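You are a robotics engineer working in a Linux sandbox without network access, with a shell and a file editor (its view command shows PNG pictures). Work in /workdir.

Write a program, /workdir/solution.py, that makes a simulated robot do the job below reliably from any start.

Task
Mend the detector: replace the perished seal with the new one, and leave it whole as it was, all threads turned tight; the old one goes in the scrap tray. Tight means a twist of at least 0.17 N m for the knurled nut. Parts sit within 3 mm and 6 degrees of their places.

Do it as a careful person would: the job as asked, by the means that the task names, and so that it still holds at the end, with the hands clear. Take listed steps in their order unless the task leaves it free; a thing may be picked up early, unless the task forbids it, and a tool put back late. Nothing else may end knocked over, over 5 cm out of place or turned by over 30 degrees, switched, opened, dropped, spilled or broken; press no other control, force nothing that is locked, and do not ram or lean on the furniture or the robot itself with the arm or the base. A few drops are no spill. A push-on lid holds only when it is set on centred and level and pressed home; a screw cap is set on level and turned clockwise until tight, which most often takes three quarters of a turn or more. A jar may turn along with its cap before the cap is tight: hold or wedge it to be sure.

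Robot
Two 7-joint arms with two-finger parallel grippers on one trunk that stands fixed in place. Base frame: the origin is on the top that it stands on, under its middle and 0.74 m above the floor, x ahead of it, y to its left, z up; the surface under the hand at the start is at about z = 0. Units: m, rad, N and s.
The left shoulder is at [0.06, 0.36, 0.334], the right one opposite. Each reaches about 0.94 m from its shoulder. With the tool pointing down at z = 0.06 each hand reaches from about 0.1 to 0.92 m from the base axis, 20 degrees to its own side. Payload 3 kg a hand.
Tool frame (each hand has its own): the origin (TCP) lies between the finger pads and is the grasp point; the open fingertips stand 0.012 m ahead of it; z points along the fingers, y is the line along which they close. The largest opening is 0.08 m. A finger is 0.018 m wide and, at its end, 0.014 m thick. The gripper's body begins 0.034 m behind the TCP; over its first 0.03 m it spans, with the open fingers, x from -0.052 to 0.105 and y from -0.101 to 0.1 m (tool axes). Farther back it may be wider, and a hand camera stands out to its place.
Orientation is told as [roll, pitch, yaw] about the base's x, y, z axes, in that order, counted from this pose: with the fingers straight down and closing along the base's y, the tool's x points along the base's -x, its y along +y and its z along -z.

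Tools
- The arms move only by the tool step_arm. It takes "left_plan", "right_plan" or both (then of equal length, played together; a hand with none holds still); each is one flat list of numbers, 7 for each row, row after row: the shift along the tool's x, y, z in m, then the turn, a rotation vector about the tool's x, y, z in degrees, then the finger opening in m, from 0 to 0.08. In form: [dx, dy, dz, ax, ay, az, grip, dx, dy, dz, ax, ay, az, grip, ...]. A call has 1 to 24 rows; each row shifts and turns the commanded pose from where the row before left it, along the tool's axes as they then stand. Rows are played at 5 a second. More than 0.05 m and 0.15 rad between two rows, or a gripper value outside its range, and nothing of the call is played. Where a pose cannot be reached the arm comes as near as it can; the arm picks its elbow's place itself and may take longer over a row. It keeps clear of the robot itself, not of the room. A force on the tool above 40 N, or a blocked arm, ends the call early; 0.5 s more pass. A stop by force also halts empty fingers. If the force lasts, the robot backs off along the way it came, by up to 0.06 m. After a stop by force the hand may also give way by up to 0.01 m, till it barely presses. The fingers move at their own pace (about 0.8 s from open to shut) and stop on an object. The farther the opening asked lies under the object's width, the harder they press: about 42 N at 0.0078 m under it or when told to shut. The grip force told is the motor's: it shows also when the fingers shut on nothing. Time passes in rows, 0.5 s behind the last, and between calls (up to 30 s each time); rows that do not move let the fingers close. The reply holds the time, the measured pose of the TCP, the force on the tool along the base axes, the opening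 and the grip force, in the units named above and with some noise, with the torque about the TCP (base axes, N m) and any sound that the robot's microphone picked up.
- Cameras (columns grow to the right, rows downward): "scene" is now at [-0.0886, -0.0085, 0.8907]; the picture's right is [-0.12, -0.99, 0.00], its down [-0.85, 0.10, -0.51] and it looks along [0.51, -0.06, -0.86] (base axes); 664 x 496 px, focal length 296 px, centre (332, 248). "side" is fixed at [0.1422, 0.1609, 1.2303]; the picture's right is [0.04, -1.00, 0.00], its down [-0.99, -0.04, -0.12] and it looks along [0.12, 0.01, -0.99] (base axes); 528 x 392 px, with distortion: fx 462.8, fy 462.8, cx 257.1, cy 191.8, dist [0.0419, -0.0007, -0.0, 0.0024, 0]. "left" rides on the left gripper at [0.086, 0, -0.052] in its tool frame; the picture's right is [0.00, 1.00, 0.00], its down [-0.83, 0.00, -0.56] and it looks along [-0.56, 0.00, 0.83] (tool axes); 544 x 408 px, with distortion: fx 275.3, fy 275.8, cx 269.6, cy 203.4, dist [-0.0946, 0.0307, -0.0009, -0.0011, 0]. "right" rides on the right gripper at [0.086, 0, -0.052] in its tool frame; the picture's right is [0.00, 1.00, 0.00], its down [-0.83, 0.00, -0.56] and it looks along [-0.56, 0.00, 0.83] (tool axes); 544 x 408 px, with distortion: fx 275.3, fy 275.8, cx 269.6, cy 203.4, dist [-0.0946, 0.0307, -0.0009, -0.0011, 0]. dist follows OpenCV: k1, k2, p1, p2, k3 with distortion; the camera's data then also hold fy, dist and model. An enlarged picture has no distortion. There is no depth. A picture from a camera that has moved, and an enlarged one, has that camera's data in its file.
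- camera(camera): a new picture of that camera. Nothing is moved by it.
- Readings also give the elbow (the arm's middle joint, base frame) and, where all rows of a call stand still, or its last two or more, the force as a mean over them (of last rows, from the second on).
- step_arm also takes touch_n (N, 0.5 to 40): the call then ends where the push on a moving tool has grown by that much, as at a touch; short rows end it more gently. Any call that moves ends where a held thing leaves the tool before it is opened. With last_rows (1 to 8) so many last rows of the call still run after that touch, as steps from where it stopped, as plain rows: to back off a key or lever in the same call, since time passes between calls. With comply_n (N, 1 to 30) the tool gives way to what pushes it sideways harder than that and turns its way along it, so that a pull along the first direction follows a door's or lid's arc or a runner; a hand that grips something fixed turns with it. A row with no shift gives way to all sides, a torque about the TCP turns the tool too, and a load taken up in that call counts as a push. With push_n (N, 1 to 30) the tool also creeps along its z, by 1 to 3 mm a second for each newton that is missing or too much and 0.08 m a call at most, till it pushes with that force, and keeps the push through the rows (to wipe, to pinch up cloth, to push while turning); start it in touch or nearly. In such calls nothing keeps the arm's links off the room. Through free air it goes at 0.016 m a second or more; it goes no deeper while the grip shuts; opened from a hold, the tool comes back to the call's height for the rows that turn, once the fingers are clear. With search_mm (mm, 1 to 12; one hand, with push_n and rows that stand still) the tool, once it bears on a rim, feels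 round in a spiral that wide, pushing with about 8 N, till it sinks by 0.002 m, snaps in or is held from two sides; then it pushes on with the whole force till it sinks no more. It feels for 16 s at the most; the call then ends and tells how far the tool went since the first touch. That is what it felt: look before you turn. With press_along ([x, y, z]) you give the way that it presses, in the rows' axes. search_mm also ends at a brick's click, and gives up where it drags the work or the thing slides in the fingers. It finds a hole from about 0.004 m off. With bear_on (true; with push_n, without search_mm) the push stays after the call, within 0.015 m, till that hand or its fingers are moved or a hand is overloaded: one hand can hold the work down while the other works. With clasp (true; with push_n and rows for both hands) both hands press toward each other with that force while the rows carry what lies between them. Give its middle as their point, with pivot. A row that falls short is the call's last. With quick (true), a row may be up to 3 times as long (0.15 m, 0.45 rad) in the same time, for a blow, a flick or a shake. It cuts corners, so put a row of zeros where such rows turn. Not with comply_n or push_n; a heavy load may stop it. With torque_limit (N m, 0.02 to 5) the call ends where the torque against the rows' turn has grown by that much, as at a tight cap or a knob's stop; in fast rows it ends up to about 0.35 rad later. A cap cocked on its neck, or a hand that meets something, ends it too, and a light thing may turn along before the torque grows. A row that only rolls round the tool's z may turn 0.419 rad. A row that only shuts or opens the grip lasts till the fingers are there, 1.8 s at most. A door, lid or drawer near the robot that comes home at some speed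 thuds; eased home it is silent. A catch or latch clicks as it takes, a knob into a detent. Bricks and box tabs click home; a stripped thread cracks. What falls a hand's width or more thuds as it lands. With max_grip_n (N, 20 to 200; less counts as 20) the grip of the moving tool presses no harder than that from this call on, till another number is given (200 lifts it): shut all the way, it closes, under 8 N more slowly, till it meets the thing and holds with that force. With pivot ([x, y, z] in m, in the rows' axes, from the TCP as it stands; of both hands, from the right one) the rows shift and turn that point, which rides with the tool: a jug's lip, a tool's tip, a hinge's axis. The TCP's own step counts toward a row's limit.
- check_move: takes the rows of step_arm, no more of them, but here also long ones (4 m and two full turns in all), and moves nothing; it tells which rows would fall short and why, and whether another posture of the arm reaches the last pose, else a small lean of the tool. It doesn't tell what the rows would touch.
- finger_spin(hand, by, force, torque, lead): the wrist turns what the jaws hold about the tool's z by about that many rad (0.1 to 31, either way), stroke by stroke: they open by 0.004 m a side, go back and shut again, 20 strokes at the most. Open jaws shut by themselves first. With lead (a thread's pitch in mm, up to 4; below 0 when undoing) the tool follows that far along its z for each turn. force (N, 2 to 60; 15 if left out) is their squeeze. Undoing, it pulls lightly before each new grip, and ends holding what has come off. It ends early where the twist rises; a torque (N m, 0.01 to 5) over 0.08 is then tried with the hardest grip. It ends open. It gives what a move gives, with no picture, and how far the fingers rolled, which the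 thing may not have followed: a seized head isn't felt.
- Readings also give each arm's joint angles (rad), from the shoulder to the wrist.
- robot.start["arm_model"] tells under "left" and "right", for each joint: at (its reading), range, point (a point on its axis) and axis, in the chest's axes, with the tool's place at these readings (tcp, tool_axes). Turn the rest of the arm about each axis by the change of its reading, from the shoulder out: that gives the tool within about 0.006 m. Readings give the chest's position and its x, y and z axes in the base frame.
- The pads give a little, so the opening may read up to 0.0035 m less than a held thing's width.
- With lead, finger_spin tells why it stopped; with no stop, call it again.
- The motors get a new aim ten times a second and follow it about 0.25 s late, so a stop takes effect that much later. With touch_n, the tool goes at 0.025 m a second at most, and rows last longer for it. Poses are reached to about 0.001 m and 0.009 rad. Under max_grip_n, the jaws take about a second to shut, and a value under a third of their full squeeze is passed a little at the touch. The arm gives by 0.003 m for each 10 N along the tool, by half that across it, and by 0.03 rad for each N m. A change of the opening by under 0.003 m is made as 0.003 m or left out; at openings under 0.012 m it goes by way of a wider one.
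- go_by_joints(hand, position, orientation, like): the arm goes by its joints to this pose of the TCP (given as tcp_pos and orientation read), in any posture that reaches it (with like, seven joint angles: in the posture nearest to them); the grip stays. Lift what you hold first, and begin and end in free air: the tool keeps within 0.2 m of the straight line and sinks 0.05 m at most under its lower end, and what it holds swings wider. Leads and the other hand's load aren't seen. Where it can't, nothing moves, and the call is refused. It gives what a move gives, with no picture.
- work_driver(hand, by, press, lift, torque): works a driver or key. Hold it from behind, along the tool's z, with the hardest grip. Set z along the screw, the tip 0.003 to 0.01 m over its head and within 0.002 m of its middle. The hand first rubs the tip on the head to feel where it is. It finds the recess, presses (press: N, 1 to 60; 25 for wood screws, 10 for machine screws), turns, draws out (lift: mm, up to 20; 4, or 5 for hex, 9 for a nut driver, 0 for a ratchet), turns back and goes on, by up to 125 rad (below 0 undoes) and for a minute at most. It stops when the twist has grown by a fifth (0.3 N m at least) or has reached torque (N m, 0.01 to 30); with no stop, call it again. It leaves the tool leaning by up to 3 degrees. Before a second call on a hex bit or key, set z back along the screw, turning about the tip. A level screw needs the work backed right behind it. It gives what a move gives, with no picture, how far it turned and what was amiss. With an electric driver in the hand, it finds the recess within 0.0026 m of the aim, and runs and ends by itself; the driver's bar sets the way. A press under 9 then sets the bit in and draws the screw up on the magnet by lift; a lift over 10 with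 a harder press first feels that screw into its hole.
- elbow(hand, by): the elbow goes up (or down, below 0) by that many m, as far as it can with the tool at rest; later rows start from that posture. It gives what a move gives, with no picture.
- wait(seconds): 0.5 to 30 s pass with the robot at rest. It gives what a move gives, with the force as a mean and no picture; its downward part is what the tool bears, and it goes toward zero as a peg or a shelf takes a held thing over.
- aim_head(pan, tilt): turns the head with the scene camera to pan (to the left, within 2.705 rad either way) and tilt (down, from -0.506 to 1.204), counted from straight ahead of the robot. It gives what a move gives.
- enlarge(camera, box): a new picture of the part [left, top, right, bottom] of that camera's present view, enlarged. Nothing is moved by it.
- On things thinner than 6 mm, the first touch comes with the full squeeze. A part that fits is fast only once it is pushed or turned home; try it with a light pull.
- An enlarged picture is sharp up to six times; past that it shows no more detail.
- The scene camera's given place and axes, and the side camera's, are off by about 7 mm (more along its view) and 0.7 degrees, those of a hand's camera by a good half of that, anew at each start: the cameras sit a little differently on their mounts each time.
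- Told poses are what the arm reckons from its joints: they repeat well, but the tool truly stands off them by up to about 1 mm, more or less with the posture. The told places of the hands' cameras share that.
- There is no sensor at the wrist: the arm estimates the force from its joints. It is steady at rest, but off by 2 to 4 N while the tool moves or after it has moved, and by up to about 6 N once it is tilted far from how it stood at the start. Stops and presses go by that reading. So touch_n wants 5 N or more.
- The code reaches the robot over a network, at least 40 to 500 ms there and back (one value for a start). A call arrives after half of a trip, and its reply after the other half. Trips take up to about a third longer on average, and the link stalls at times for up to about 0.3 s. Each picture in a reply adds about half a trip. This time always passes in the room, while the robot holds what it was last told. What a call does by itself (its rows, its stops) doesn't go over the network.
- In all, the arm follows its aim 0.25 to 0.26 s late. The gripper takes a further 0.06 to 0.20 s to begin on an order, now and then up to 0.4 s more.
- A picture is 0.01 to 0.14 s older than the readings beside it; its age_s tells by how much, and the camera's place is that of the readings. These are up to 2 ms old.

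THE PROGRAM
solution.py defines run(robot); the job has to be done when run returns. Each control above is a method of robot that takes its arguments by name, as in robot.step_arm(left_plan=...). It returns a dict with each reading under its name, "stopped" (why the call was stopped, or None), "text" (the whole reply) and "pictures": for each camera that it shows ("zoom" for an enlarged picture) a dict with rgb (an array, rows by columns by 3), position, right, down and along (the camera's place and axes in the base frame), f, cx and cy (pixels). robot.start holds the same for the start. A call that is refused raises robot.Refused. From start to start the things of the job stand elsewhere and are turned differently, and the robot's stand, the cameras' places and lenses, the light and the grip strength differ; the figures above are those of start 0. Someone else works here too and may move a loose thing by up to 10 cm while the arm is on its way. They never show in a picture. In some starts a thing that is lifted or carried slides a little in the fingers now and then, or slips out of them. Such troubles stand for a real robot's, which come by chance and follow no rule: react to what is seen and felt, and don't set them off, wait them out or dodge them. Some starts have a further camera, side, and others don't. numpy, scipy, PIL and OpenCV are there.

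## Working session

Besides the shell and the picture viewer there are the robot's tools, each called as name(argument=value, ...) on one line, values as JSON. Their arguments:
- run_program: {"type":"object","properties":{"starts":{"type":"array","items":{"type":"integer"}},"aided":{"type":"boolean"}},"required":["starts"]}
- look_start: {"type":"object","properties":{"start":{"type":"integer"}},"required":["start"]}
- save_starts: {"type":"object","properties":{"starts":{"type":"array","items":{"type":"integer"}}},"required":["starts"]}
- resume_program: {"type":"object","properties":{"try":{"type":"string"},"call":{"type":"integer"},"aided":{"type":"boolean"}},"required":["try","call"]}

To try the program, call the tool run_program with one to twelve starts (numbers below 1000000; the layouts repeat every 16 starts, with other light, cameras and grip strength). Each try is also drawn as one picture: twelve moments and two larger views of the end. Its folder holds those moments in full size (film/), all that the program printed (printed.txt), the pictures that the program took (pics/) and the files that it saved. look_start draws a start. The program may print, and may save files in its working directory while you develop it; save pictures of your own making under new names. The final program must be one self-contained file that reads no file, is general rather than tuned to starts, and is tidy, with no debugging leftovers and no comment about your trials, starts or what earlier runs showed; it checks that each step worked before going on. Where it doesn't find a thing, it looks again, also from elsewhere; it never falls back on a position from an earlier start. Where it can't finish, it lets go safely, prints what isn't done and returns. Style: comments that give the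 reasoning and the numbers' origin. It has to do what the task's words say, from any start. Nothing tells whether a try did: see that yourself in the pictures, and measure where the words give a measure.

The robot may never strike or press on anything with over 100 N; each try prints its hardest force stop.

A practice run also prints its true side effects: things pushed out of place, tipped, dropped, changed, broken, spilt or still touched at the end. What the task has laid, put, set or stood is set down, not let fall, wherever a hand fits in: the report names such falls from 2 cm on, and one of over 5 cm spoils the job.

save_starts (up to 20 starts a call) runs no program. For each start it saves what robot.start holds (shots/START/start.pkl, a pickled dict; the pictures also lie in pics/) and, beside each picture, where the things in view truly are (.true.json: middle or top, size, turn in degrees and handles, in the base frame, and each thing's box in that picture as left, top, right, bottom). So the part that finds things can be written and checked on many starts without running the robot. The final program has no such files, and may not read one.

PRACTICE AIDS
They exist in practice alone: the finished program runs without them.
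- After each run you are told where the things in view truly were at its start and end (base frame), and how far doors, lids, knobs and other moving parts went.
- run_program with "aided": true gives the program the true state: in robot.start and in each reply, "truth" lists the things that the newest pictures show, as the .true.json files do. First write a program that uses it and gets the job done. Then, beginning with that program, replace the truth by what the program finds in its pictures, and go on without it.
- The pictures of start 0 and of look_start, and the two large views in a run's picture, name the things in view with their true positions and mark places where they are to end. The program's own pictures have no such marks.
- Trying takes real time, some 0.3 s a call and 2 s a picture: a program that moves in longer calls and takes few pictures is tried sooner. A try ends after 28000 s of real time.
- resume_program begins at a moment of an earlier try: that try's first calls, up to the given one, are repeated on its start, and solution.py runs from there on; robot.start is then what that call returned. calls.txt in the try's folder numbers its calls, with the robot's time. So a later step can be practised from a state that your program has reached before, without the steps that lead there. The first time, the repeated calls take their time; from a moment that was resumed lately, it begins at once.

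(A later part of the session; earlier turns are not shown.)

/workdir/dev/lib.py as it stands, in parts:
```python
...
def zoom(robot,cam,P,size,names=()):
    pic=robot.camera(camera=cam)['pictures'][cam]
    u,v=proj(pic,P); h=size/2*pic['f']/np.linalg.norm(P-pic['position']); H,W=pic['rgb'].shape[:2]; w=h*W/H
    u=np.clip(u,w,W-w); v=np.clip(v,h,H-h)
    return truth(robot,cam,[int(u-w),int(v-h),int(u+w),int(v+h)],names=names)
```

```bash
cd /workdir && cmp solution.py /tmp/final_v1.py && echo same; ls runs | tail -15; ls runs/085_start78 runs/085_start78/film; cat runs/085_start78/printed.txt; cat runs/085_start81/printed.txt
```

```text
same
082_start39
083_start21
084_start21
085_start71
085_start72
085_start73
085_start74
085_start75
085_start76
085_start77
085_start78
085_start79
085_start80
085_start81
085_start82
runs/085_start78:
calls.txt
film
film.png
pics
printed.txt
solution.py

runs/085_start78/film:
00_0s.png
01_41s.png
02_66s.png
03_105s.png
04_151s.png
05_191s.png
06_272s.png
07_339s.png
08_464s.png
09_647s.png
10_723s.png
11_816s.png
sight tube off: the sight tube has slipped
Done: the new seal is in, the perished one in the scrap tray, and both nuts are tight.
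second nut off: a part has slipped out of the fingers
perished seal into the scrap tray: a part has slipped out of the fingers
perished seal into the scrap tray: the perished seal does not come up
perished seal into the scrap tray: the perished seal does not come up
perished seal into the scrap tray: the perished seal does not come up
perished seal into the scrap tray: the perished seal does not come up
Done: the new seal is in, the perished one in the scrap tray, and both nuts are tight.
```

View /workdir/runs/085_start78/film.png

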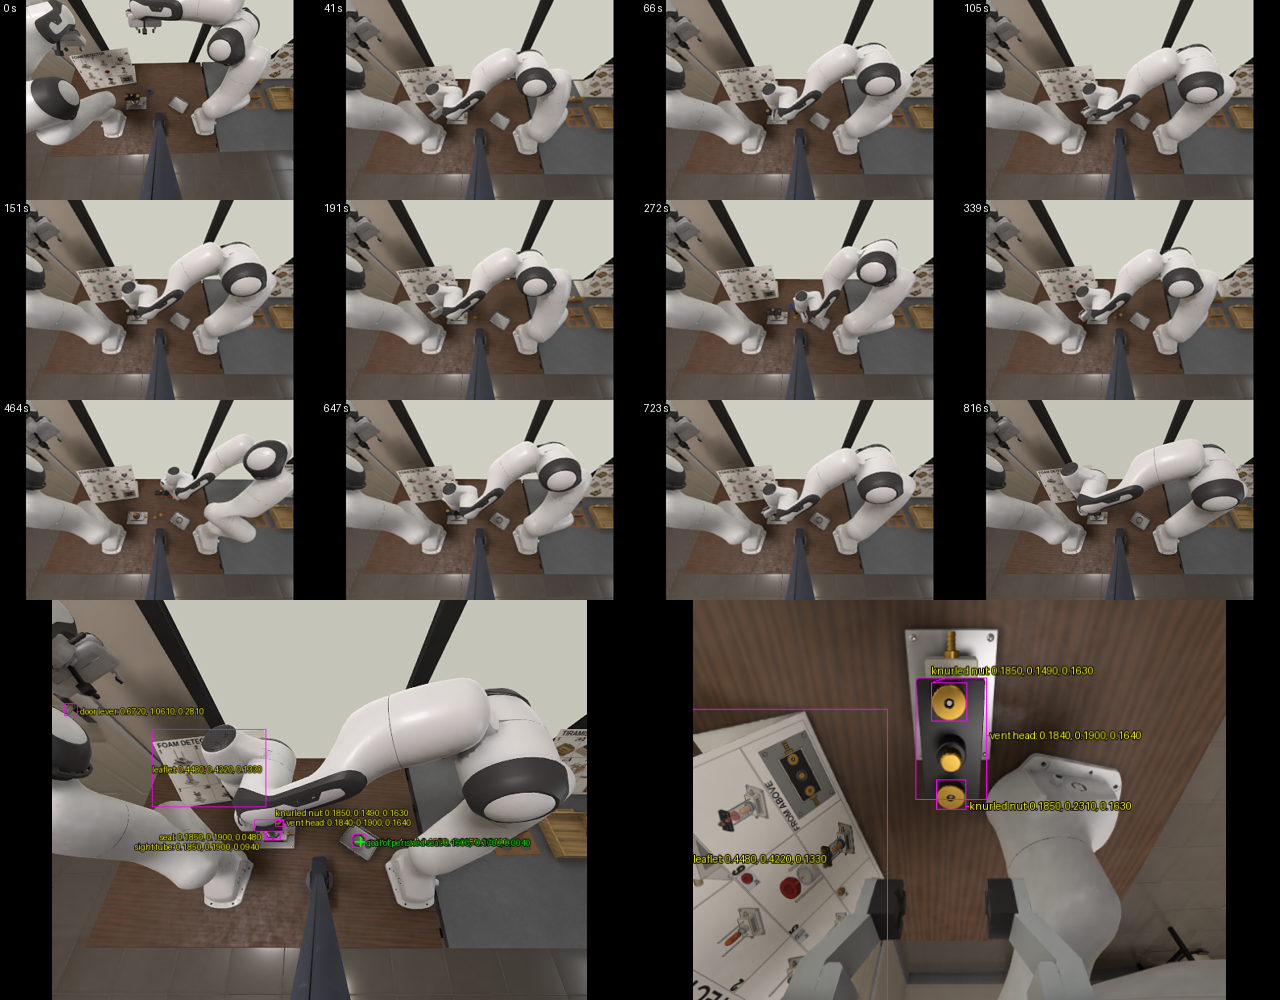

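View /workdir/runs/085_start81/film.png

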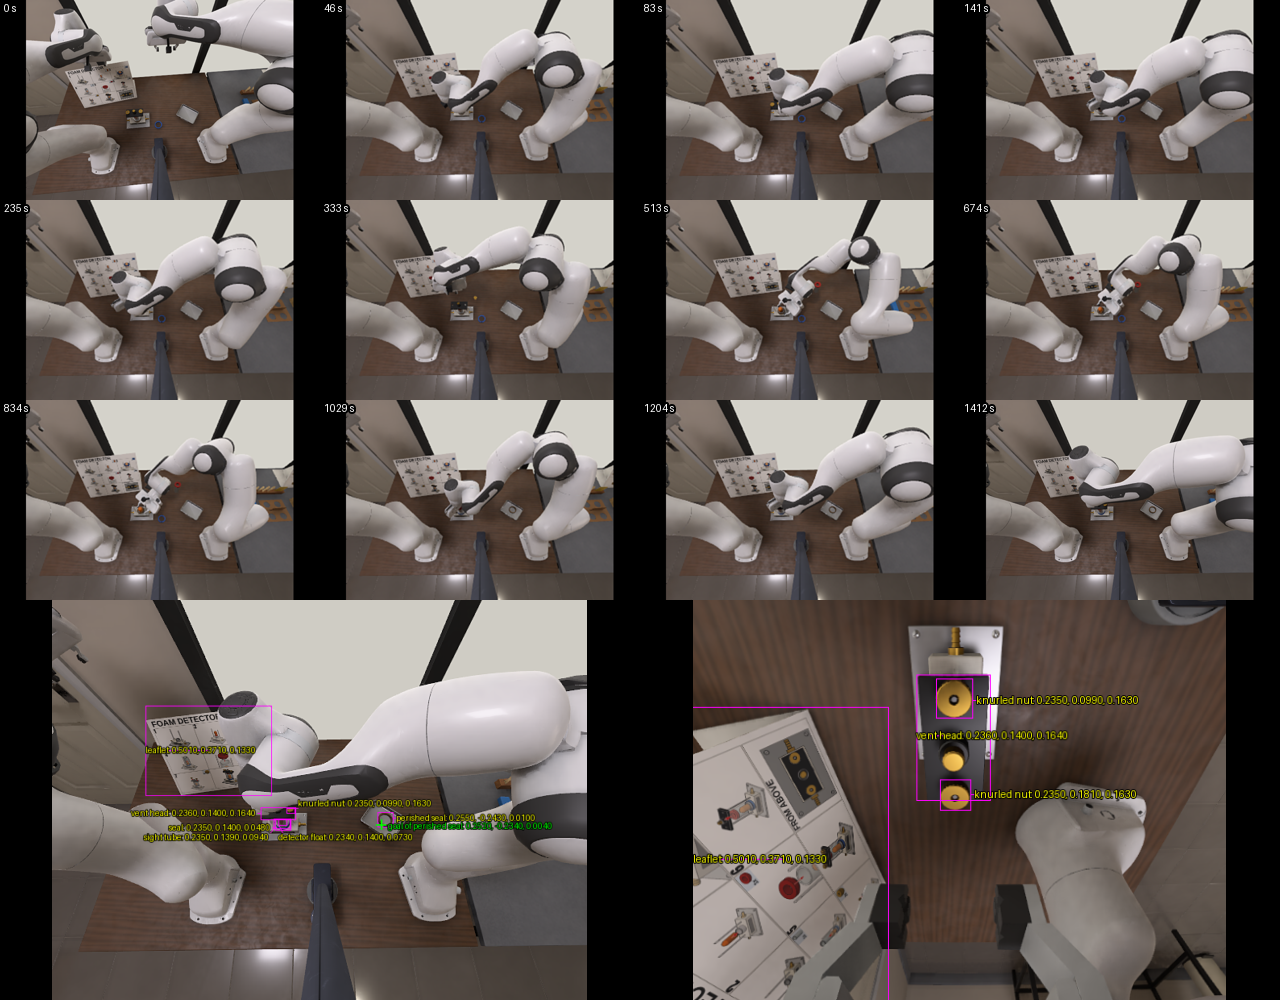

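```bash
cd /workdir && ls runs/085_start78/pics | wc -l; ls runs/085_start78/pics | grep png | tr '\n' ' ' | head -c 3000; echo; wc -l runs/085_start78/calls.txt; cut -c1-110 runs/085_start78/calls.txt | head -20
```

```text
108
000_left.png 000_right.png 000_scene.png 000_side.png 002_zoom.png 003_zoom.png 007_zoom.png 008_zoom.png 012_zoom.png 013_zoom.png 015_zoom.png 017_zoom.png 020_zoom.png 022_zoom.png 024_zoom.png 025_zoom.png 094_zoom.png 102_zoom.png 138_zoom.png 146_zoom.png 158_zoom.png 165_zoom.png 193_zoom.png 200_zoom.png 206_zoom.png 212_zoom.png 220_zoom.png 235_zoom.png 237_zoom.png 243_zoom.png 250_zoom.png 252_zoom.png 270_zoom.png 274_zoom.png 276_zoom.png 286_zoom.png 292_zoom.png 297_zoom.png 299_zoom.png 308_zoom.png 315_zoom.png 320_zoom.png 322_zoom.png 332_zoom.png 352_zoom.png 356_zoom.png 358_zoom.png 367_zoom.png 386_zoom.png 408_zoom.png 435_zoom.png 437_zoom.png 451_zoom.png 453_zoom.png 
402 runs/085_start78/calls.txt
1 1.2 s aim_head
2 1.4 s enlarge
3 1.7 s enlarge
4 5.7 s go_by_joints
5 6.9 s aim_head
6 7.0 s enlarge
7 7.3 s enlarge
8 10.3 s step_arm
9 11.4 s step_arm
10 11.6 s enlarge
11 12.0 s enlarge
12 13.4 s step_arm
13 13.6 s enlarge
14 15.8 s step_arm
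15 15.9 s enlarge
16 18.6 s step_arm
17 18.8 s enlarge
18 20.9 s step_arm
19 21.1 s enlarge
20 22.8 s step_arm
```

```bash
cd /workdir && cat src/d_job.py
```

```text
# --------------------------------------------------------------------------- the job

HIGH = 0.31             # from here the hand's camera sees the work and all round it
ABOVE = 0.215           # the TCP where the fingertips clear the whole detector by 0.018
HOVER = 0.045           # the TCP over a thing's top for a close look, as in the calibration
STROKE = 110.0          # the most a finger can sweep round a nut without meeting the boss
PITCH = 0.001           # of the thread
THREAD = 0.006          # how far a nut runs; above that it rests loose on the stud's plain tip
NUT_FREE = 0.033        # jaws 4 mm off the nut a side, so that they never drag it back
TIGHT = 0.19            # N m: the 0.17 that is asked, and the spread of the robot's estimate
ON_FLOAT = 0.049        # the jaws read 0.040 on the bare spigot, 0.051 on a seal round it or the float
SIDEWAYS = 74.0         # the hand's pitch at the perished seal: any steeper, the palm meets the float
ASLANT = (-20.0, 25.0, 42.0)    # pitches at a thing that is too near another for the upright hand
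LEANING = 45.0          # its pitch when it lays that seal down: any flatter, the palm meets the tray
OVER_RIM = 0.065        # the TCP where that seal passes 0.015 over the tray's rim
TIPPING = (-22.0, 48.0)  # the pitches at which the camera's bar and the palm just clear the table


def grasp_pose(kind, place, yaw, pitch=0.0):
    """The hand round a thing at this place. A leaning finger's corner is 0.015 under the TCP."""
    return Pose(place + max(kind.hold_z, 0.0165 if abs(pitch) > 5 else 0) * UP, yaw, pitch)


def scrap_pose(place, yaw):
    """The leaning hand as it lays the perished seal here. That hangs aslant, ahead of the
    TCP and down to 0.028 under it."""
    return Pose(place + 0.008 * heading(yaw) + 0.028 * UP, yaw, LEANING)


@dataclass
class Hold:
    """A part in the fingers, and how it was when they shut on it."""
    thing: Thing
    pose: Pose
    width: float


class Job:
    def __init__(self, robot):
        self.robot, self.hand, self.top = robot, Hand(robot), Top()
        self.mounts = {"right": np.zeros(6), "scene": np.zeros(6)}
        self.shifts = {"right": np.zeros(3), "scene": np.zeros(3)}
        self.tables = {}
        self.scene = None
        self.hold = None
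        self.retries = 0        # of the present step
        self.kept_free = np.zeros((0, 3))
        self.detector = Thing("detector", DETECTOR)
        self.nuts = [Thing("knurled nut", NUT), Thing("knurled nut", NUT)]
        self.head, self.tube = Thing("vent head", HEAD), Thing("sight tube", TUBE)
        self.old_seal, self.new_seal = Thing("perished seal", OLD_SEAL), Thing("new seal", NEW_SEAL)
        self.tray = Thing("scrap tray", TRAY)
        self.things = []        # those whose places are known

    def others(self, *left_out):
        return [t for t in self.things if t not in left_out and not (self.hold and t is self.hold.thing)]

    # ------------------------------------------------------------------ looking

    def look(self, camera="right", at=None, half=0.0):
        """A picture: the whole view, or enlarged on a ball of this radius round a place."""
        lens = self.robot.start["pictures"][camera]
        rows, columns = lens["rgb"].shape[:2]
        box, pose = [0, 0, columns, rows], self.hand.pose
        if at is not None:
            if camera == "right":       # the camera's place on the hand, from the description
                offset = (at - pose.place) @ pose.axes - [0.086, 0, -0.052]
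                local = np.array([[0, 1, 0], [-0.83, 0, -0.56], [-0.56, 0, 0.83]]) @ offset
            else:
                local = self.scene.axes @ (at - self.scene.place)
            middle = np.array([lens["cx"], lens["cy"]]) + lens["f"] * local[:2] / local[2]
            size = np.array([columns, rows]) * np.clip(2 * half * lens["f"] / local[2] / rows, 0.2, 1)
            corner = np.clip(middle - size / 2, 0, [columns, rows] - size)
            box = [int(v) for v in (*corner, *(corner + size))]
        view = View(self.robot.enlarge(camera=camera, box=box)["pictures"]["zoom"], self.tables.get(camera))
        view.set_mount(self.mounts[camera], self.shifts[camera])
        if camera == "right":
            for piece in finger_points(self.hand.width, 1) + finger_points(self.hand.width, -1):
                view.hide(piece @ pose.axes.T + pose.place)
        if view.table is None:
            view.learn_table()
            self.tables[camera] = view.table
        return view

    def look_over_table(self, pan=0.0, tilt=1.1):
        self.robot.aim_head(pan=pan, tilt=tilt)
        self.scene = self.look("scene")
        return self.look("scene", Top.CENTRE, 0.42)

    def candidates(self, view, thing, near, reach):
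        """Where this picture may show the thing, leaving out the lines of sight that meet another."""
        # The base plate makes half a tray, but so does a tray that a held seal hides.
        least = 0.8 if thing.kind is TRAY and self.hold is None else 0.4
        others = self.others(thing, self.old_seal if thing is self.tray else self.tray)

        def in_the_clear(seen):
            top = seen.place + seen.kind.face_z * UP
            sight = np.linspace(top, view.place, 200)
            return all(thing_gap(sight, other).min() > 0 for other in others)

        found = (self.spot_nuts(view, near, reach) if thing in self.nuts
                 else view.spot(thing.kind, near, reach))
        found = [c for c in found if c.score > least and in_the_clear(c)]
        # The perished seal has almost the table's colour, so its edges must show as well.
        return [c for c in found if thing.kind is not OLD_SEAL or view.refine(c).score > 0.5]

    def spot_nuts(self, view, near, reach):
        """A nut that has fallen may also lie on the base plate, or on the head beside a stud."""
        detector, found = self.detector, view.spot(NUT, near, reach)
        for nut in found:
            if block_gap(nut.place, detector.place, detector.yaw, 0.089, 0.059, 0, 0) == 0:
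                sight = view.place - nut.place - NUT.height * UP
                nut.place = at_height(nut.place + sight * BASE_PLATE / sight[2], BASE_PLATE)
        if not self.head.on_detector:
            return found
        return found + [nut for nut in view.spot(NUT, detector.place, 0.06, NUT.seat)
                        if apart(nut.place, near) < reach
                        and min(apart(nut.place, stud.home) for stud in self.nuts) > 0.01]

    def notice_moves(self):
        """Follow the loose things that someone has moved; True if there were any. A thing
        counts as moved if its place shows bare table and its like stands near by."""
        view, moved = self.look(), False
        for thing in self.others(self.detector):
            if thing.place[2] > 0:
                continue
            found = self.candidates(view, thing, thing.place, 0.13)
            nearest = min(found, key=lambda c: apart(c.place, thing.place), default=None)
            if nearest is None or apart(nearest.place, thing.place) < 0.015:
                continue
            face = thing.face_points()
            face = face[thing_gap(face, nearest) > 0.004]
            note("moved?", thing.name, thing.place, nearest.place, nearest.score, len(face) and view.share("table", face))
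            if len(face) and view.share("table", face) > 0.7:
                self.put_at(thing, nearest)
                moved = True
        return moved

    def put_at(self, thing, seen):
        if thing is self.tray and self.old_seal.place[2] == TRAY_FLOOR:
            self.old_seal.place = self.old_seal.place + seen.place - thing.place
        # The head looks the same both ways round: take it to have turned the least.
        thing.yaw = nearest_angle(seen.yaw, thing.yaw, 180) if thing is self.head else seen.yaw
        thing.place, thing.kind = seen.place, seen.kind

    def close_look(self, thing):
        """From over where the thing should be, measure where it is; False if not there."""
        for _ in range(3):
            top, pose = thing.place + thing.kind.height * UP, self.hand.pose
            if self.room(top[None], thing, self.tray) <= 0.005:
                return False            # something else stands there
            if apart(pose.place, top) > 0.004 or abs(pose.pitch) > 5:
                pose = self.come_over(lambda: self.best_grasp(thing))
                top = thing.place + thing.kind.height * UP
            # Leaning back, the camera hangs lower and would see the top too flat.
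            self.hand.go(pose.at(top[2] + HOVER * (2 if pose.pitch < -5 else 1)), step=0.03)
            view = self.look(at=top, half=thing.kind.radius + 0.035)
            refine = view.refine_nut if thing in self.nuts else view.refine
            found = [refine(seen) for seen in self.candidates(view, thing, thing.place, 0.05)]
            note("close", thing.name, thing.place, [(f.place, f.yaw, f.score, "OVER" if f.kind is NUT_OVER else "SIDE" if f.kind is NUT_ON_SIDE else "") for f in sorted(found, key=lambda f: -f.score)[:3]])
            best = max(found, key=lambda f: f.score, default=None)
            if best is None or best.score < 0.35:
                return False
            off = apart(best.place, thing.place)
            self.put_at(thing, best)
            if off < 0.008:
                return True
        return False

    def search(self, thing, check):
        """Look for a thing from above its last place, then from all over the table, and
        run the check on each likely place until one holds; False if none does."""
        last = thing.place.copy()
        stations = [last] + [np.array([x, y, 0]) for x, y in
                             ((0.3, 0.1), (0.3, -0.15), (0.45, -0.1), (0.45, 0.1), (0.25, 0.3))]
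        tried = []
        for station in filter(self.top.inland, stations):
            for side in (-90, 90):
                pose = Pose(at_height(station, HIGH), easy_yaw(station) + side)
                if not self.hand.can_reach([self.hand.pose.at(HIGH), pose]):
                    continue
                self.travel(pose)
                found = self.candidates(self.look(), thing, station, 0.4)
                found += self.candidates(self.look_over_table(), thing, Top.CENTRE, 0.5)
                note("search", thing.name, [(f.place, f.score) for f in found])
                for guess in sorted(found, key=lambda c: apart(c.place, last) - c.score)[:3]:
                    if any(apart(guess.place, place) < 0.015 for place in tried):
                        continue
                    tried.append(guess.place)
                    self.put_at(thing, guess)
                    confirmed = False
                    try:
                        with contextlib.suppress(OutOfReach):
                            confirmed = check(thing)
                    finally:
                        if not confirmed:
                            thing.place = last
                    if confirmed:
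                        return True
        return False

    def wary_look(self, thing):
        """A close look at a guessed place. The leaflet's pictures pass for things, and it
        overhangs bare table: so look from straight above first, and feel the way down."""
        pose = self.best_grasp(thing)
        with contextlib.suppress(OutOfReach):   # by the other shoulder the arm ends a little short
            self.travel(pose.at(HIGH))
        return (bool(self.candidates(self.look(), thing, thing.place, 0.03))
                and not self.hand.feel(pose.at(thing.place[2] + thing.kind.height + 2 * HOVER), touch=10)
                and self.close_look(thing))

    def find(self, thing):
        """Measure where a loose thing is. One that has fallen may be anywhere, even on its
        seat: if it shows there, or nowhere else, the next try feels for it there."""
        with contextlib.suppress(OutOfReach):
            if self.close_look(thing):
                return
        if self.sits(thing, 0.5, 0.012) or not self.search(thing, self.wary_look):
            thing.place = thing.home
            raise Trouble(f"the {thing.name} is not to be found on the table")

    def off_home(self, thing, least=0.3):
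        """How far from its place in the detector a part seems to stand, and whether it shows
        well there. The view is slanted, so a part that stands too high seems to stand aside."""
        view = self.look(at=thing.home + thing.kind.face_z * UP, half=thing.kind.radius + 0.02)
        seen = view.refine(Thing(thing.name, thing.kind, thing.home, self.detector.yaw))
        share = view.share(thing.kind.colour, seen.face_points())
        note("sits", thing.name, (seen.place - thing.home) * 1000, seen.yaw - self.detector.yaw, seen.score, share)
        return seen.place - thing.home, seen.score > least and share > 0.3

    def sits(self, thing, least=0.3, within=0.003):
        """Whether a look from above shows the part at its place in the detector."""
        pose = self.hand.pose
        self.travel(pose.at(ABOVE) if apart(pose.place, thing.home) < 0.004
                    else Pose(at_height(thing.home, ABOVE), self.detector.yaw))
        offset, shows = self.off_home(thing, least)
        return shows and np.linalg.norm(offset) < within

    def survey(self):
        """Find the detector, calibrate the hand's camera on it and map the table."""
        self.things = []
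        for pan, tilt in ((0.0, 1.1), (0.5, 1.0), (-0.5, 1.0), (0.0, 0.8)):
            view = self.look_over_table(pan, tilt)
            found = [c for c in view.spot(DETECTOR, Top.CENTRE, 0.5) if c.score > 0.5]
            if found:
                break
        else:
            raise Trouble("the detector is not to be found")
        rough = found[0]
        rough.yaw = nearest_angle(rough.yaw, easy_yaw(rough.place), 180)
        park_left_arm(self.robot, rough.place)
        scene = self.look_over_table(pan, tilt)
        seen_from_head = scene.refine(rough)

        over = Pose(at_height(rough.place, HIGH), rough.yaw - 90)
        self.hand.go(over.at(max(HIGH, self.hand.pose.place[2])))
        self.hand.go(over)
        wide = [self.look()]
        found = wide[0].spot(DETECTOR, rough.place, 0.05)
        if not found:
            raise Trouble("the hand's camera does not see the detector")
        rough.place = found[0].place
        nuts = rough.place + (NUT.seat + NUT.height) * UP
        close = [self.look(at=nuts, half=0.05)]
        for z, side in ((0.218, -90), (0.218, -35), (0.218, 35), (0.218, 90), (HIGH, 90)):
            self.hand.go(Pose(at_height(rough.place, z), rough.yaw + side))
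            close.append(self.look(at=nuts, half=0.055))
        wide.append(self.look())
        self.mounts["right"], centre, yaw, misfit = calibrate(close, rough)
        note("calib", self.mounts["right"] * 1000, centre, yaw, misfit)
        if misfit > 2:
            raise Trouble("the pictures of the detector do not agree")
< truncated lines 274-745 >
...hing.place, 0)
                raise
        for _ in range(6):
            if self.hold:
                self.park()
            self.find(thing)
            pose = self.best_grasp(thing)
            if thing.kind in FALLEN:
                with contextlib.suppress(OutOfReach):   # then it is first moved as it lies
                    pose = self.best_grasp(thing, tip=True)
            elif pose.pitch == 0 and thing.place[2] == 0 and thing.kind is not HEAD_BY_BOSS:
                return pose
            self.grasp(thing, pose)
        raise Trouble(f"the {thing.name} cannot be stood upright in a free place")

    def fit(self, thing):
        """Put a part in its place and see that it sits there. One that sits badly goes back
        to the table for a fresh grasp."""
        if thing.on_detector and not self.hold and self.sits(thing):
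            return
        self.grasp(thing, self.take_off(thing))
        if thing in self.nuts:
            self.screw_on(thing)
        else:
            # The descent is felt from just over the studs: the palm's for the tube, the plate's for the head.
            if not self.put_on(self.seat_pose(thing), 0.06 if thing is self.tube else 0.033):
                raise Trouble(f"the {thing.name} does not go home")
            self.let_go(thing.home)
        if not self.sits(thing):
            raise Trouble(f"the {thing.name} does not sit at its place")

    def clear_way(self, points):
        """Stand elsewhere what is loose on the table and near these points of the hand."""
        self.kept_free = np.concatenate([self.kept_free, points])
        for thing in self.others(self.detector, self.tray):
            if not thing.on_detector and thing_gap(points, thing).min() < 0.01:
                note("in the way", thing.name)
                self.grasp(thing, self.take_off(thing))
                self.take_off(thing)

    def come_down_over_float(self, pose):
        """Go down with the upright hand, past the studs' tops and on to this pose."""
        hand = self.hand
        self.travel(pose.at(ABOVE))
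        hand.settle(pose.at(0.195))
        blocked = hand.feel(pose.at(0.135))
        if self.hold:
            self.check_hold()
        if blocked or hand.feel(pose.at(max(0.085, pose.place[2])), step=0.003):
            raise Trouble("the hand met something on the way down to the seal's seat")
        hand.go(pose, step=0.002)

    def stud_side(self, pose):
        """Whether the studs' line is turned anticlockwise (1) or clockwise (-1) from the hand."""
        return np.sign(nearest_angle(self.detector.yaw, pose.yaw, 180) - pose.yaw)

    def pluck_old_seal(self):
        """A seal that has fallen back may hang aslant on the float's dome. The upright hand
        gets it there, closing the same way as the one that lost it; the dome passes between."""
        hand = self.hand
        pose = Pose(at_height(self.detector.place, 0.092),
                    self.detector.yaw - 39 * self.stud_side(self.sideways_grasp()))
        hand.opening = OLD_SEAL.opening
        self.come_down_over_float(pose)
        hand.jaws(0.044)                # any further, a seal that gives way would pinch the float
        if hand.width > ON_FLOAT:
            hand.shut_on(OLD_SEAL)
        note("pluck", hand.width)
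        hand.go(pose.at(0.135), step=0.002)
        hand.shut_on(OLD_SEAL)
        hand.go(pose.at(ABOVE), step=0.01)
        if hand.grips:
            self.hold = Hold(self.old_seal, pose, hand.width)

    def shut_on_old_seal(self, pose):
        """Come down to this pose and shut; False, with the jaws open again, if it is not there."""
        hand = self.hand
        # Stopped 0.0045 short, the fingers' lower edges still overlap the seal by 0.003.
        if hand.feel(pose, step=0.002) > 0.0045:
            raise Trouble("the hand met something on the way down to the perished seal")
        hand.shut_on(OLD_SEAL)
        if hand.width > ON_FLOAT:
            return True
        hand.jaws(OLD_SEAL.opening)
        return False

    def tip_old_seal(self, grasp):
        """On its seat the seal is to be had only by the pads' lower corners. It may drop out
        of those when it leaves the float, for it goes oval at once and sinks by some mm. So
        draw it back and lean it on the spigot's rim, which is 0.017 high. True if it was moved."""
        hand = self.hand
        for count in range(3):
            # Seen from here, a leaning seal seems 0.007 off its place.
            if np.linalg.norm(self.off_home(self.old_seal)[0]) > 0.004 or not self.shut_on_old_seal(grasp):
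                return count > 0
            up = grasp.at(hand.pose.place[2] + 0.021)
            if hand.feel(up, step=0.004, touch=15):
                raise Trouble("the perished seal does not come up")
            back = up.moved(0.005 * heading(up.yaw))
            hand.go(back)
            hand.go(back.raised(-0.003))
            hand.jaws(OLD_SEAL.opening)
        return True

    def draw_old_seal(self, grasp):
        """With the fingers round the near stud, get hold of the seal and take it off the float."""
        hand = self.hand
        if self.tip_old_seal(grasp):
            pose = grasp.moved(0.0015 * heading(grasp.yaw))
        else:
            # It has fallen back and may lean any way. Further round, the palm lets the tips get
            # 0.004 deeper, but there a finger's shank would press the stud as the seal goes oval.
            yaw = grasp.yaw - 9 * self.stud_side(grasp)
            pose = Pose(at_height(self.detector.place + 0.008 * heading(yaw), grasp.place[2]), yaw, SIDEWAYS)
            hand.go(pose.at(0.075), step=0.002)
        if not any(self.shut_on_old_seal(pose.raised(rise)) for rise in (0.002, 0.008)):
            self.old_seal.place = at_height(self.old_seal.place, 0)
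            raise Trouble("the perished seal is no longer on its seat")
        self.hold = Hold(self.old_seal, hand.pose, hand.width)
        if (hand.feel(pose.at(0.075), step=0.004, touch=15)
                or hand.feel(grasp.at(0.09), step=0.004, touch=15) or hand.width < ON_FLOAT):
            raise Slipped("the perished seal does not come up")
        hand.feel(grasp.at(0.13), step=0.002, touch=15)
        self.check_hold()

    def lift_old_seal(self):
        hand = self.hand
        if self.retries and not self.sits(self.old_seal, 0.5):
            self.pluck_old_seal()
            if self.hold:
                return
        self.come_over(lambda: self.upright(self.sideways_grasp()))
        grasp = self.sideways_grasp()
        self.clear_way(hand_points(grasp, OLD_SEAL.opening))
        hand.opening = OLD_SEAL.opening
        self.travel(self.upright(grasp))
        note("sideways", grasp.place, grasp.yaw)
        hand.go(grasp.at(0.225))
        hand.settle(grasp.at(0.195))
        if hand.feel(grasp.at(0.075)):
            raise Trouble("the hand met something on the way down between the studs")
        self.draw_old_seal(grasp)
        hand.go(grasp.at(0.225), step=0.01)

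    def see_tray(self, tray):
        view = self.look()
        found = [view.refine(c) for c in self.candidates(view, tray, tray.place, 0.15)]
        note("tray", tray.place, [(f.place, f.yaw, f.score) for f in found])
        if found:
            self.put_at(tray, found[0])
        return bool(found)

    def come_over_tray(self):
        """Bring the leaning hand to the tray, where a look from close by shows it."""
        for _ in range(3):
            pose, expected = self.come_over(self.beside_tray), self.tray.place
            self.hand.go(pose.at(0.14), step=0.03)
            if not self.see_tray(self.tray):
                self.search(self.tray, self.see_tray)
            elif apart(self.tray.place, expected) < 0.012:
                return pose
        raise Trouble("the scrap tray is not where it was seen")

    def old_seal_in_tray(self):
        """Whether the seal is to be seen with the tray's floor all round it."""
        view = self.look()
        found = [view.refine(c) for c in view.spot(OLD_SEAL, self.tray.place, 0.12, TRAY_FLOOR)]
        note("in tray", [(f.place, f.score, view.share("grey", circle(0.035, 0)[:, 0] + f.place)) for f in found])
        found = [f for f in found
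                 if f.score > 0.4 and view.share("grey", circle(0.035, 0)[:, 0] + f.place) > 0.5]
        self.old_seal.place = found[0].place if found else at_height(self.old_seal.place, 0)
        return bool(found)

    def scrap_old_seal(self):
        hand, seal = self.hand, self.old_seal
        if self.hold and self.hold.thing is not seal:
            self.take_off(self.hold.thing)
        if not self.hold and seal.on_detector:
            self.lift_old_seal()
        elif not self.hold:             # it has slipped on the way, maybe into the tray
            self.come_over_tray()
            if not self.old_seal_in_tray():
                self.grasp(seal, self.take_off(seal))
        if self.hold:
            self.check_hold()
            beside = self.come_over_tray()
            pose = scrap_pose(at_height(self.tray.place, TRAY_FLOOR),
                              nearest_angle(self.tray.yaw, beside.yaw, 90))
            hand.go(beside, step=0.02)
            hand.go(pose.at(OVER_RIM), step=0.02)
            self.check_hold()
            if hand.feel(pose, step=0.003) > 0.01:
                raise Trouble("the hand met something on the way down to the tray")
            self.let_go(at_height(self.tray.place, TRAY_FLOOR), 0.058)
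            hand.go(pose.at(0.13), step=0.02)
            if not self.old_seal_in_tray():
                raise Trouble("the perished seal is not to be seen in the tray")
        # The hand is righted over the detector: near its own shoulder the arm has no room for it.
        self.travel(Pose(at_height(self.detector.place, 0.24), easy_yaw(self.detector.place) - 45))

    def slip_on_new_seal(self):
        """The palm meets the float at 0.070, with the seal 0.003 past the spigot's rim. From
        there the spigot guides it the last 0.015."""
        hand, pose = self.hand, self.between_studs(0.0712)
        self.come_down_over_float(pose)
        if hand.pose.place[2] > pose.place[2] + 0.0005 and hand.width > ON_FLOAT:
            # With under 1 mm of play, its near or far side may rest on the rim: sway that off.
            with contextlib.suppress(Trouble):
                for sway in (-0.003, 0.003, 0):
                    hand.go(pose.moved(sway * heading(pose.yaw)), step=0.001, touch=10)
        self.let_go(self.new_seal.home, 0.06)
        hand.go(pose.at(ABOVE), step=0.02)

    def lift_new_seal(self):
        """A seal that leans by over 18 degrees is wedged on the spigot's rim, and has to be
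        taken level again. The fingers miss its low side, so they may have to close the other way."""
        hand, first = self.hand, self.between_studs(0.0712)
        for pose in (first, Pose(first.place, 2 * self.detector.yaw - first.yaw)):
            hand.opening = 0.06
            self.come_down_over_float(pose)
            hand.shut_on(NEW_SEAL)
            note("free", hand.width)
            if hand.width > ON_FLOAT:
                self.hold = Hold(self.new_seal, pose, hand.width)
                if hand.feel(pose.at(0.135), step=0.003, touch=15):
                    raise Slipped("the new seal does not come up")
                return
            hand.jaws(0.06)
            hand.go(pose.at(ABOVE), step=0.02)

    def fit_new_seal(self):
        """A seal that is round the spigot will do, even 0.005 high: the tube presses it home."""
        seal = self.new_seal
        for _ in range(4):
            if self.hold or not seal.on_detector:
                self.grasp(seal, self.take_off(seal))
                self.slip_on_new_seal()
            if self.sits(seal):
                return
            if not self.sits(seal, 0, 0.012):
                seal.place = at_height(seal.home, 0)
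                raise Trouble("the new seal is not on the float")
            self.lift_new_seal()
        raise Trouble("the new seal does not lie on its seat")

    def finish(self):
        if not self.sits(self.head):
            raise Trouble("the vent head does not sit at its place")
        self.hand.go(self.hand.pose.at(HIGH), step=0.03)

    def steps(self):
        first, second = self.nuts
        return [("finding the things", self.survey),
                ("feeling for the studs", self.feel_studs),
                ("first nut off", lambda: self.take_off(first)),
                ("second nut off", lambda: self.take_off(second)),
                ("vent head off", lambda: self.take_off(self.head)),
                ("sight tube off", lambda: self.take_off(self.tube)),
                ("perished seal into the scrap tray", self.scrap_old_seal),
                ("new seal on", self.fit_new_seal),
                ("sight tube on", lambda: self.fit(self.tube)),
                ("vent head on", lambda: self.fit(self.head)),
                ("second nut on", lambda: self.fit(second)),
                ("first nut on", lambda: self.fit(first)),
                ("first nut snug", lambda: self.run_down(first)),
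                ("second nut snug", lambda: self.run_down(second)),
                ("second nut tight", lambda: self.tighten(second)),
                ("first nut tight", lambda: self.tighten(first)),
                ("last look", self.finish)]

    def attempt(self, what, step):
        """Run a step, and again from where things then are if it goes wrong."""
        for self.retries in range(8):
            try:
                note("STEP", what)
                step()
                return True
            except (Trouble, self.robot.Refused, ValueError) as trouble:    # the last: a useless picture
                print(f"{what}: {trouble}")
                note("TROUBLE", trouble, self.look() and "")
                with contextlib.suppress(Trouble, self.robot.Refused):
                    self.recover(trouble)
        return False

    def give_up(self):
        """Set down what is held and keep the hand clear."""
        hand = self.hand
        with contextlib.suppress(Trouble, self.robot.Refused, ValueError):
            if self.hold:
                self.park()
        with contextlib.suppress(Trouble, self.robot.Refused):
            if self.hold:               # no free place was reached: onto whatever is under the hand
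                hand.feel(hand.pose.at(self.hold.thing.kind.hold_z))
                self.let_go(at_height(hand.pose.place, 0))
            hand.feel(hand.pose.at(HIGH), touch=15)


def run(robot):
    job = Job(robot)
    steps = job.steps()
    for index, (what, step) in enumerate(steps):
        if not job.attempt(what, step):
            job.give_up()
            print("Not done:", ", ".join(later for later, _ in steps[index:]))
            return
    print("Done: the new seal is in, the perished one in the scrap tray, and both nuts are tight.")
```

```bash
cd /workdir && python3 - <<'E'
from PIL import Image, ImageDraw
import glob,os
def sheet(run, names, out, w=320):
    ims=[]
    for n in names:
        im=Image.open(f'runs/{run}/pics/{n}').convert('RGB'); im=im.resize((w,int(w*im.height/im.width)))
        ImageDraw.Draw(im).text((3,3),n,fill='yellow'); ims.append(im)
    c=5; h=ims[0].height
    S=Image.new('RGB',(c*w,((len(ims)+c-1)//c)*h))
    for i,im in enumerate(ims): S.paste(im,((i%c)*w,(i//c)*h))
    S.save(out)
a=sorted(os.path.basename(p) for p in glob.glob('runs/085_start78/pics/*zoom.png'))
sheet('085_start78',[n for n in a if 150<int(n[:3])<460][:30],'/tmp/s78.png')
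a=sorted(os.path.basename(p) for p in glob.glob('runs/085_start81/pics/*zoom.png'))
print(a)
E
grep -n "" runs/085_start81/calls.txt | awk '{print $1,$2,$4}' | grep enlarge | tr '\n' ';' | head -c 3000
```

```text
['002_zoom.png', '003_zoom.png', '007_zoom.png', '008_zoom.png', '012_zoom.png', '013_zoom.png', '015_zoom.png', '018_zoom.png', '021_zoom.png', '023_zoom.png', '026_zoom.png', '027_zoom.png', '097_zoom.png', '107_zoom.png', '148_zoom.png', '150_zoom.png', '153_zoom.png', '158_zoom.png', '160_zoom.png', '161_zoom.png', '165_zoom.png', '171_zoom.png', '173_zoom.png', '186_zoom.png', '196_zoom.png', '198_zoom.png', '210_zoom.png', '220_zoom.png', '222_zoom.png', '235_zoom.png', '242_zoom.png', '256_zoom.png', '264_zoom.png', '269_zoom.png', '276_zoom.png', '284_zoom.png', '298_zoom.png', '313_zoom.png', '320_zoom.png', '334_zoom.png', '350_zoom.png', '359_zoom.png', '372_zoom.png', '387_zoom.png', '393_zoom.png', '408_zoom.png', '424_zoom.png', '432_zoom.png', '446_zoom.png', '461_zoom.png', '467_zoom.png', '482_zoom.png', '484_zoom.png', '490_zoom.png', '496_zoom.png', '498_zoom.png', '502_zoom.png', '504_zoom.png', '521_zoom.png', '525_zoom.png', '527_zoom.png', '536_zoom.png', '543_zoom.png', '547_zoom.png', '549_zoom.png', '560_zoom.png', '566_zoom.png', '570_zoom.png', '572_zoom.png', '583_zoom.png', '603_zoom.png', '607_zoom.png', '609_zoom.png', '618_zoom.png', '638_zoom.png', '666_zoom.png', '684_zoom.png', '686_zoom.png', '698_zoom.png', '701_zoom.png']
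2:2 1.8 enlarge;3:3 2.5 enlarge;6:6 8.6 enlarge;7:7 9.3 enlarge;10:10 14.5 enlarge;11:11 15.3 enlarge;13:13 17.5 enlarge;15:15 20.5 enlarge;17:17 24.0 enlarge;19:19 27.0 enlarge;21:21 29.3 enlarge;22:22 30.0 enlarge;72:72 175.5 enlarge;81:81 189.6 enlarge;114:114 300.7 enlarge;116:116 303.7 enlarge;119:119 309.4 enlarge;123:123 316.1 enlarge;125:125 318.3 enlarge;126:126 319.0 enlarge;130:130 327.3 enlarge;135:135 340.4 enlarge;137:137 343.0 enlarge;149:149 364.4 enlarge;158:158 380.3 enlarge;160:160 383.3 enlarge;171:171 402.4 enlarge;180:180 418.2 enlarge;182:182 421.4 enlarge;194:194 441.6 enlarge;201:201 453.9 enlarge;214:214 474.9 enlarge;221:221 487.3 enlarge;226:226 493.6 enlarge;233:233 510.0 enlarge;240:240 521.6 enlarge;253:253 553.5 enlarge;267:267 582.8 enlarge;274:274 598.9 enlarge;287:287 627.9 enlarge;302:302 657.9 enlarge;310:310 674.9 enlarge;323:323 703.8 enlarge;337:337 733.2 enlarge;343:343 747.6 enlarge;357:357 779.1 enlarge;372:372 809.5 enlarge;380:380 826.6 enlarge;393:393 855.6 enlarge;407:407 884.9 enlarge;413:413 899.8 enlarge;427:427 927.4 enlarge;429:429 929.9 enlarge;435:435 941.5 enlarge;441:441 952.1 enlarge;443:443 955.2 enlarge;447:447 959.8 enlarge;449:449 962.9 enlarge;465:465 993.6 enlarge;469:469 999.5 enlarge;471:471 1002.2 enlarge;480:480 1018.5 enlarge;486:486 1030.8 enlarge;490:490 1036.6 enlarge;492:492 1039.6 enlarge;503:503 1058.3 enlarge;509:509 1067.9 enlarge;513:513 1073.3 enlarge;515:515 1076.3 enlarge;525:525 1091.7 enlarge;544:544 1170.3 enlarge;548:548 1175.2 enlarge;550:550 1178.9 enlarge;559:559 1193.4 enlarge;577:577 1270.2 enlarge;604:604 1344.5 enlarge;622:622 1380.1 enlarge;624:624 1382.5 enlarge;636:636 1408.1 enlarge;638:638 1410.2 enlarge;
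```

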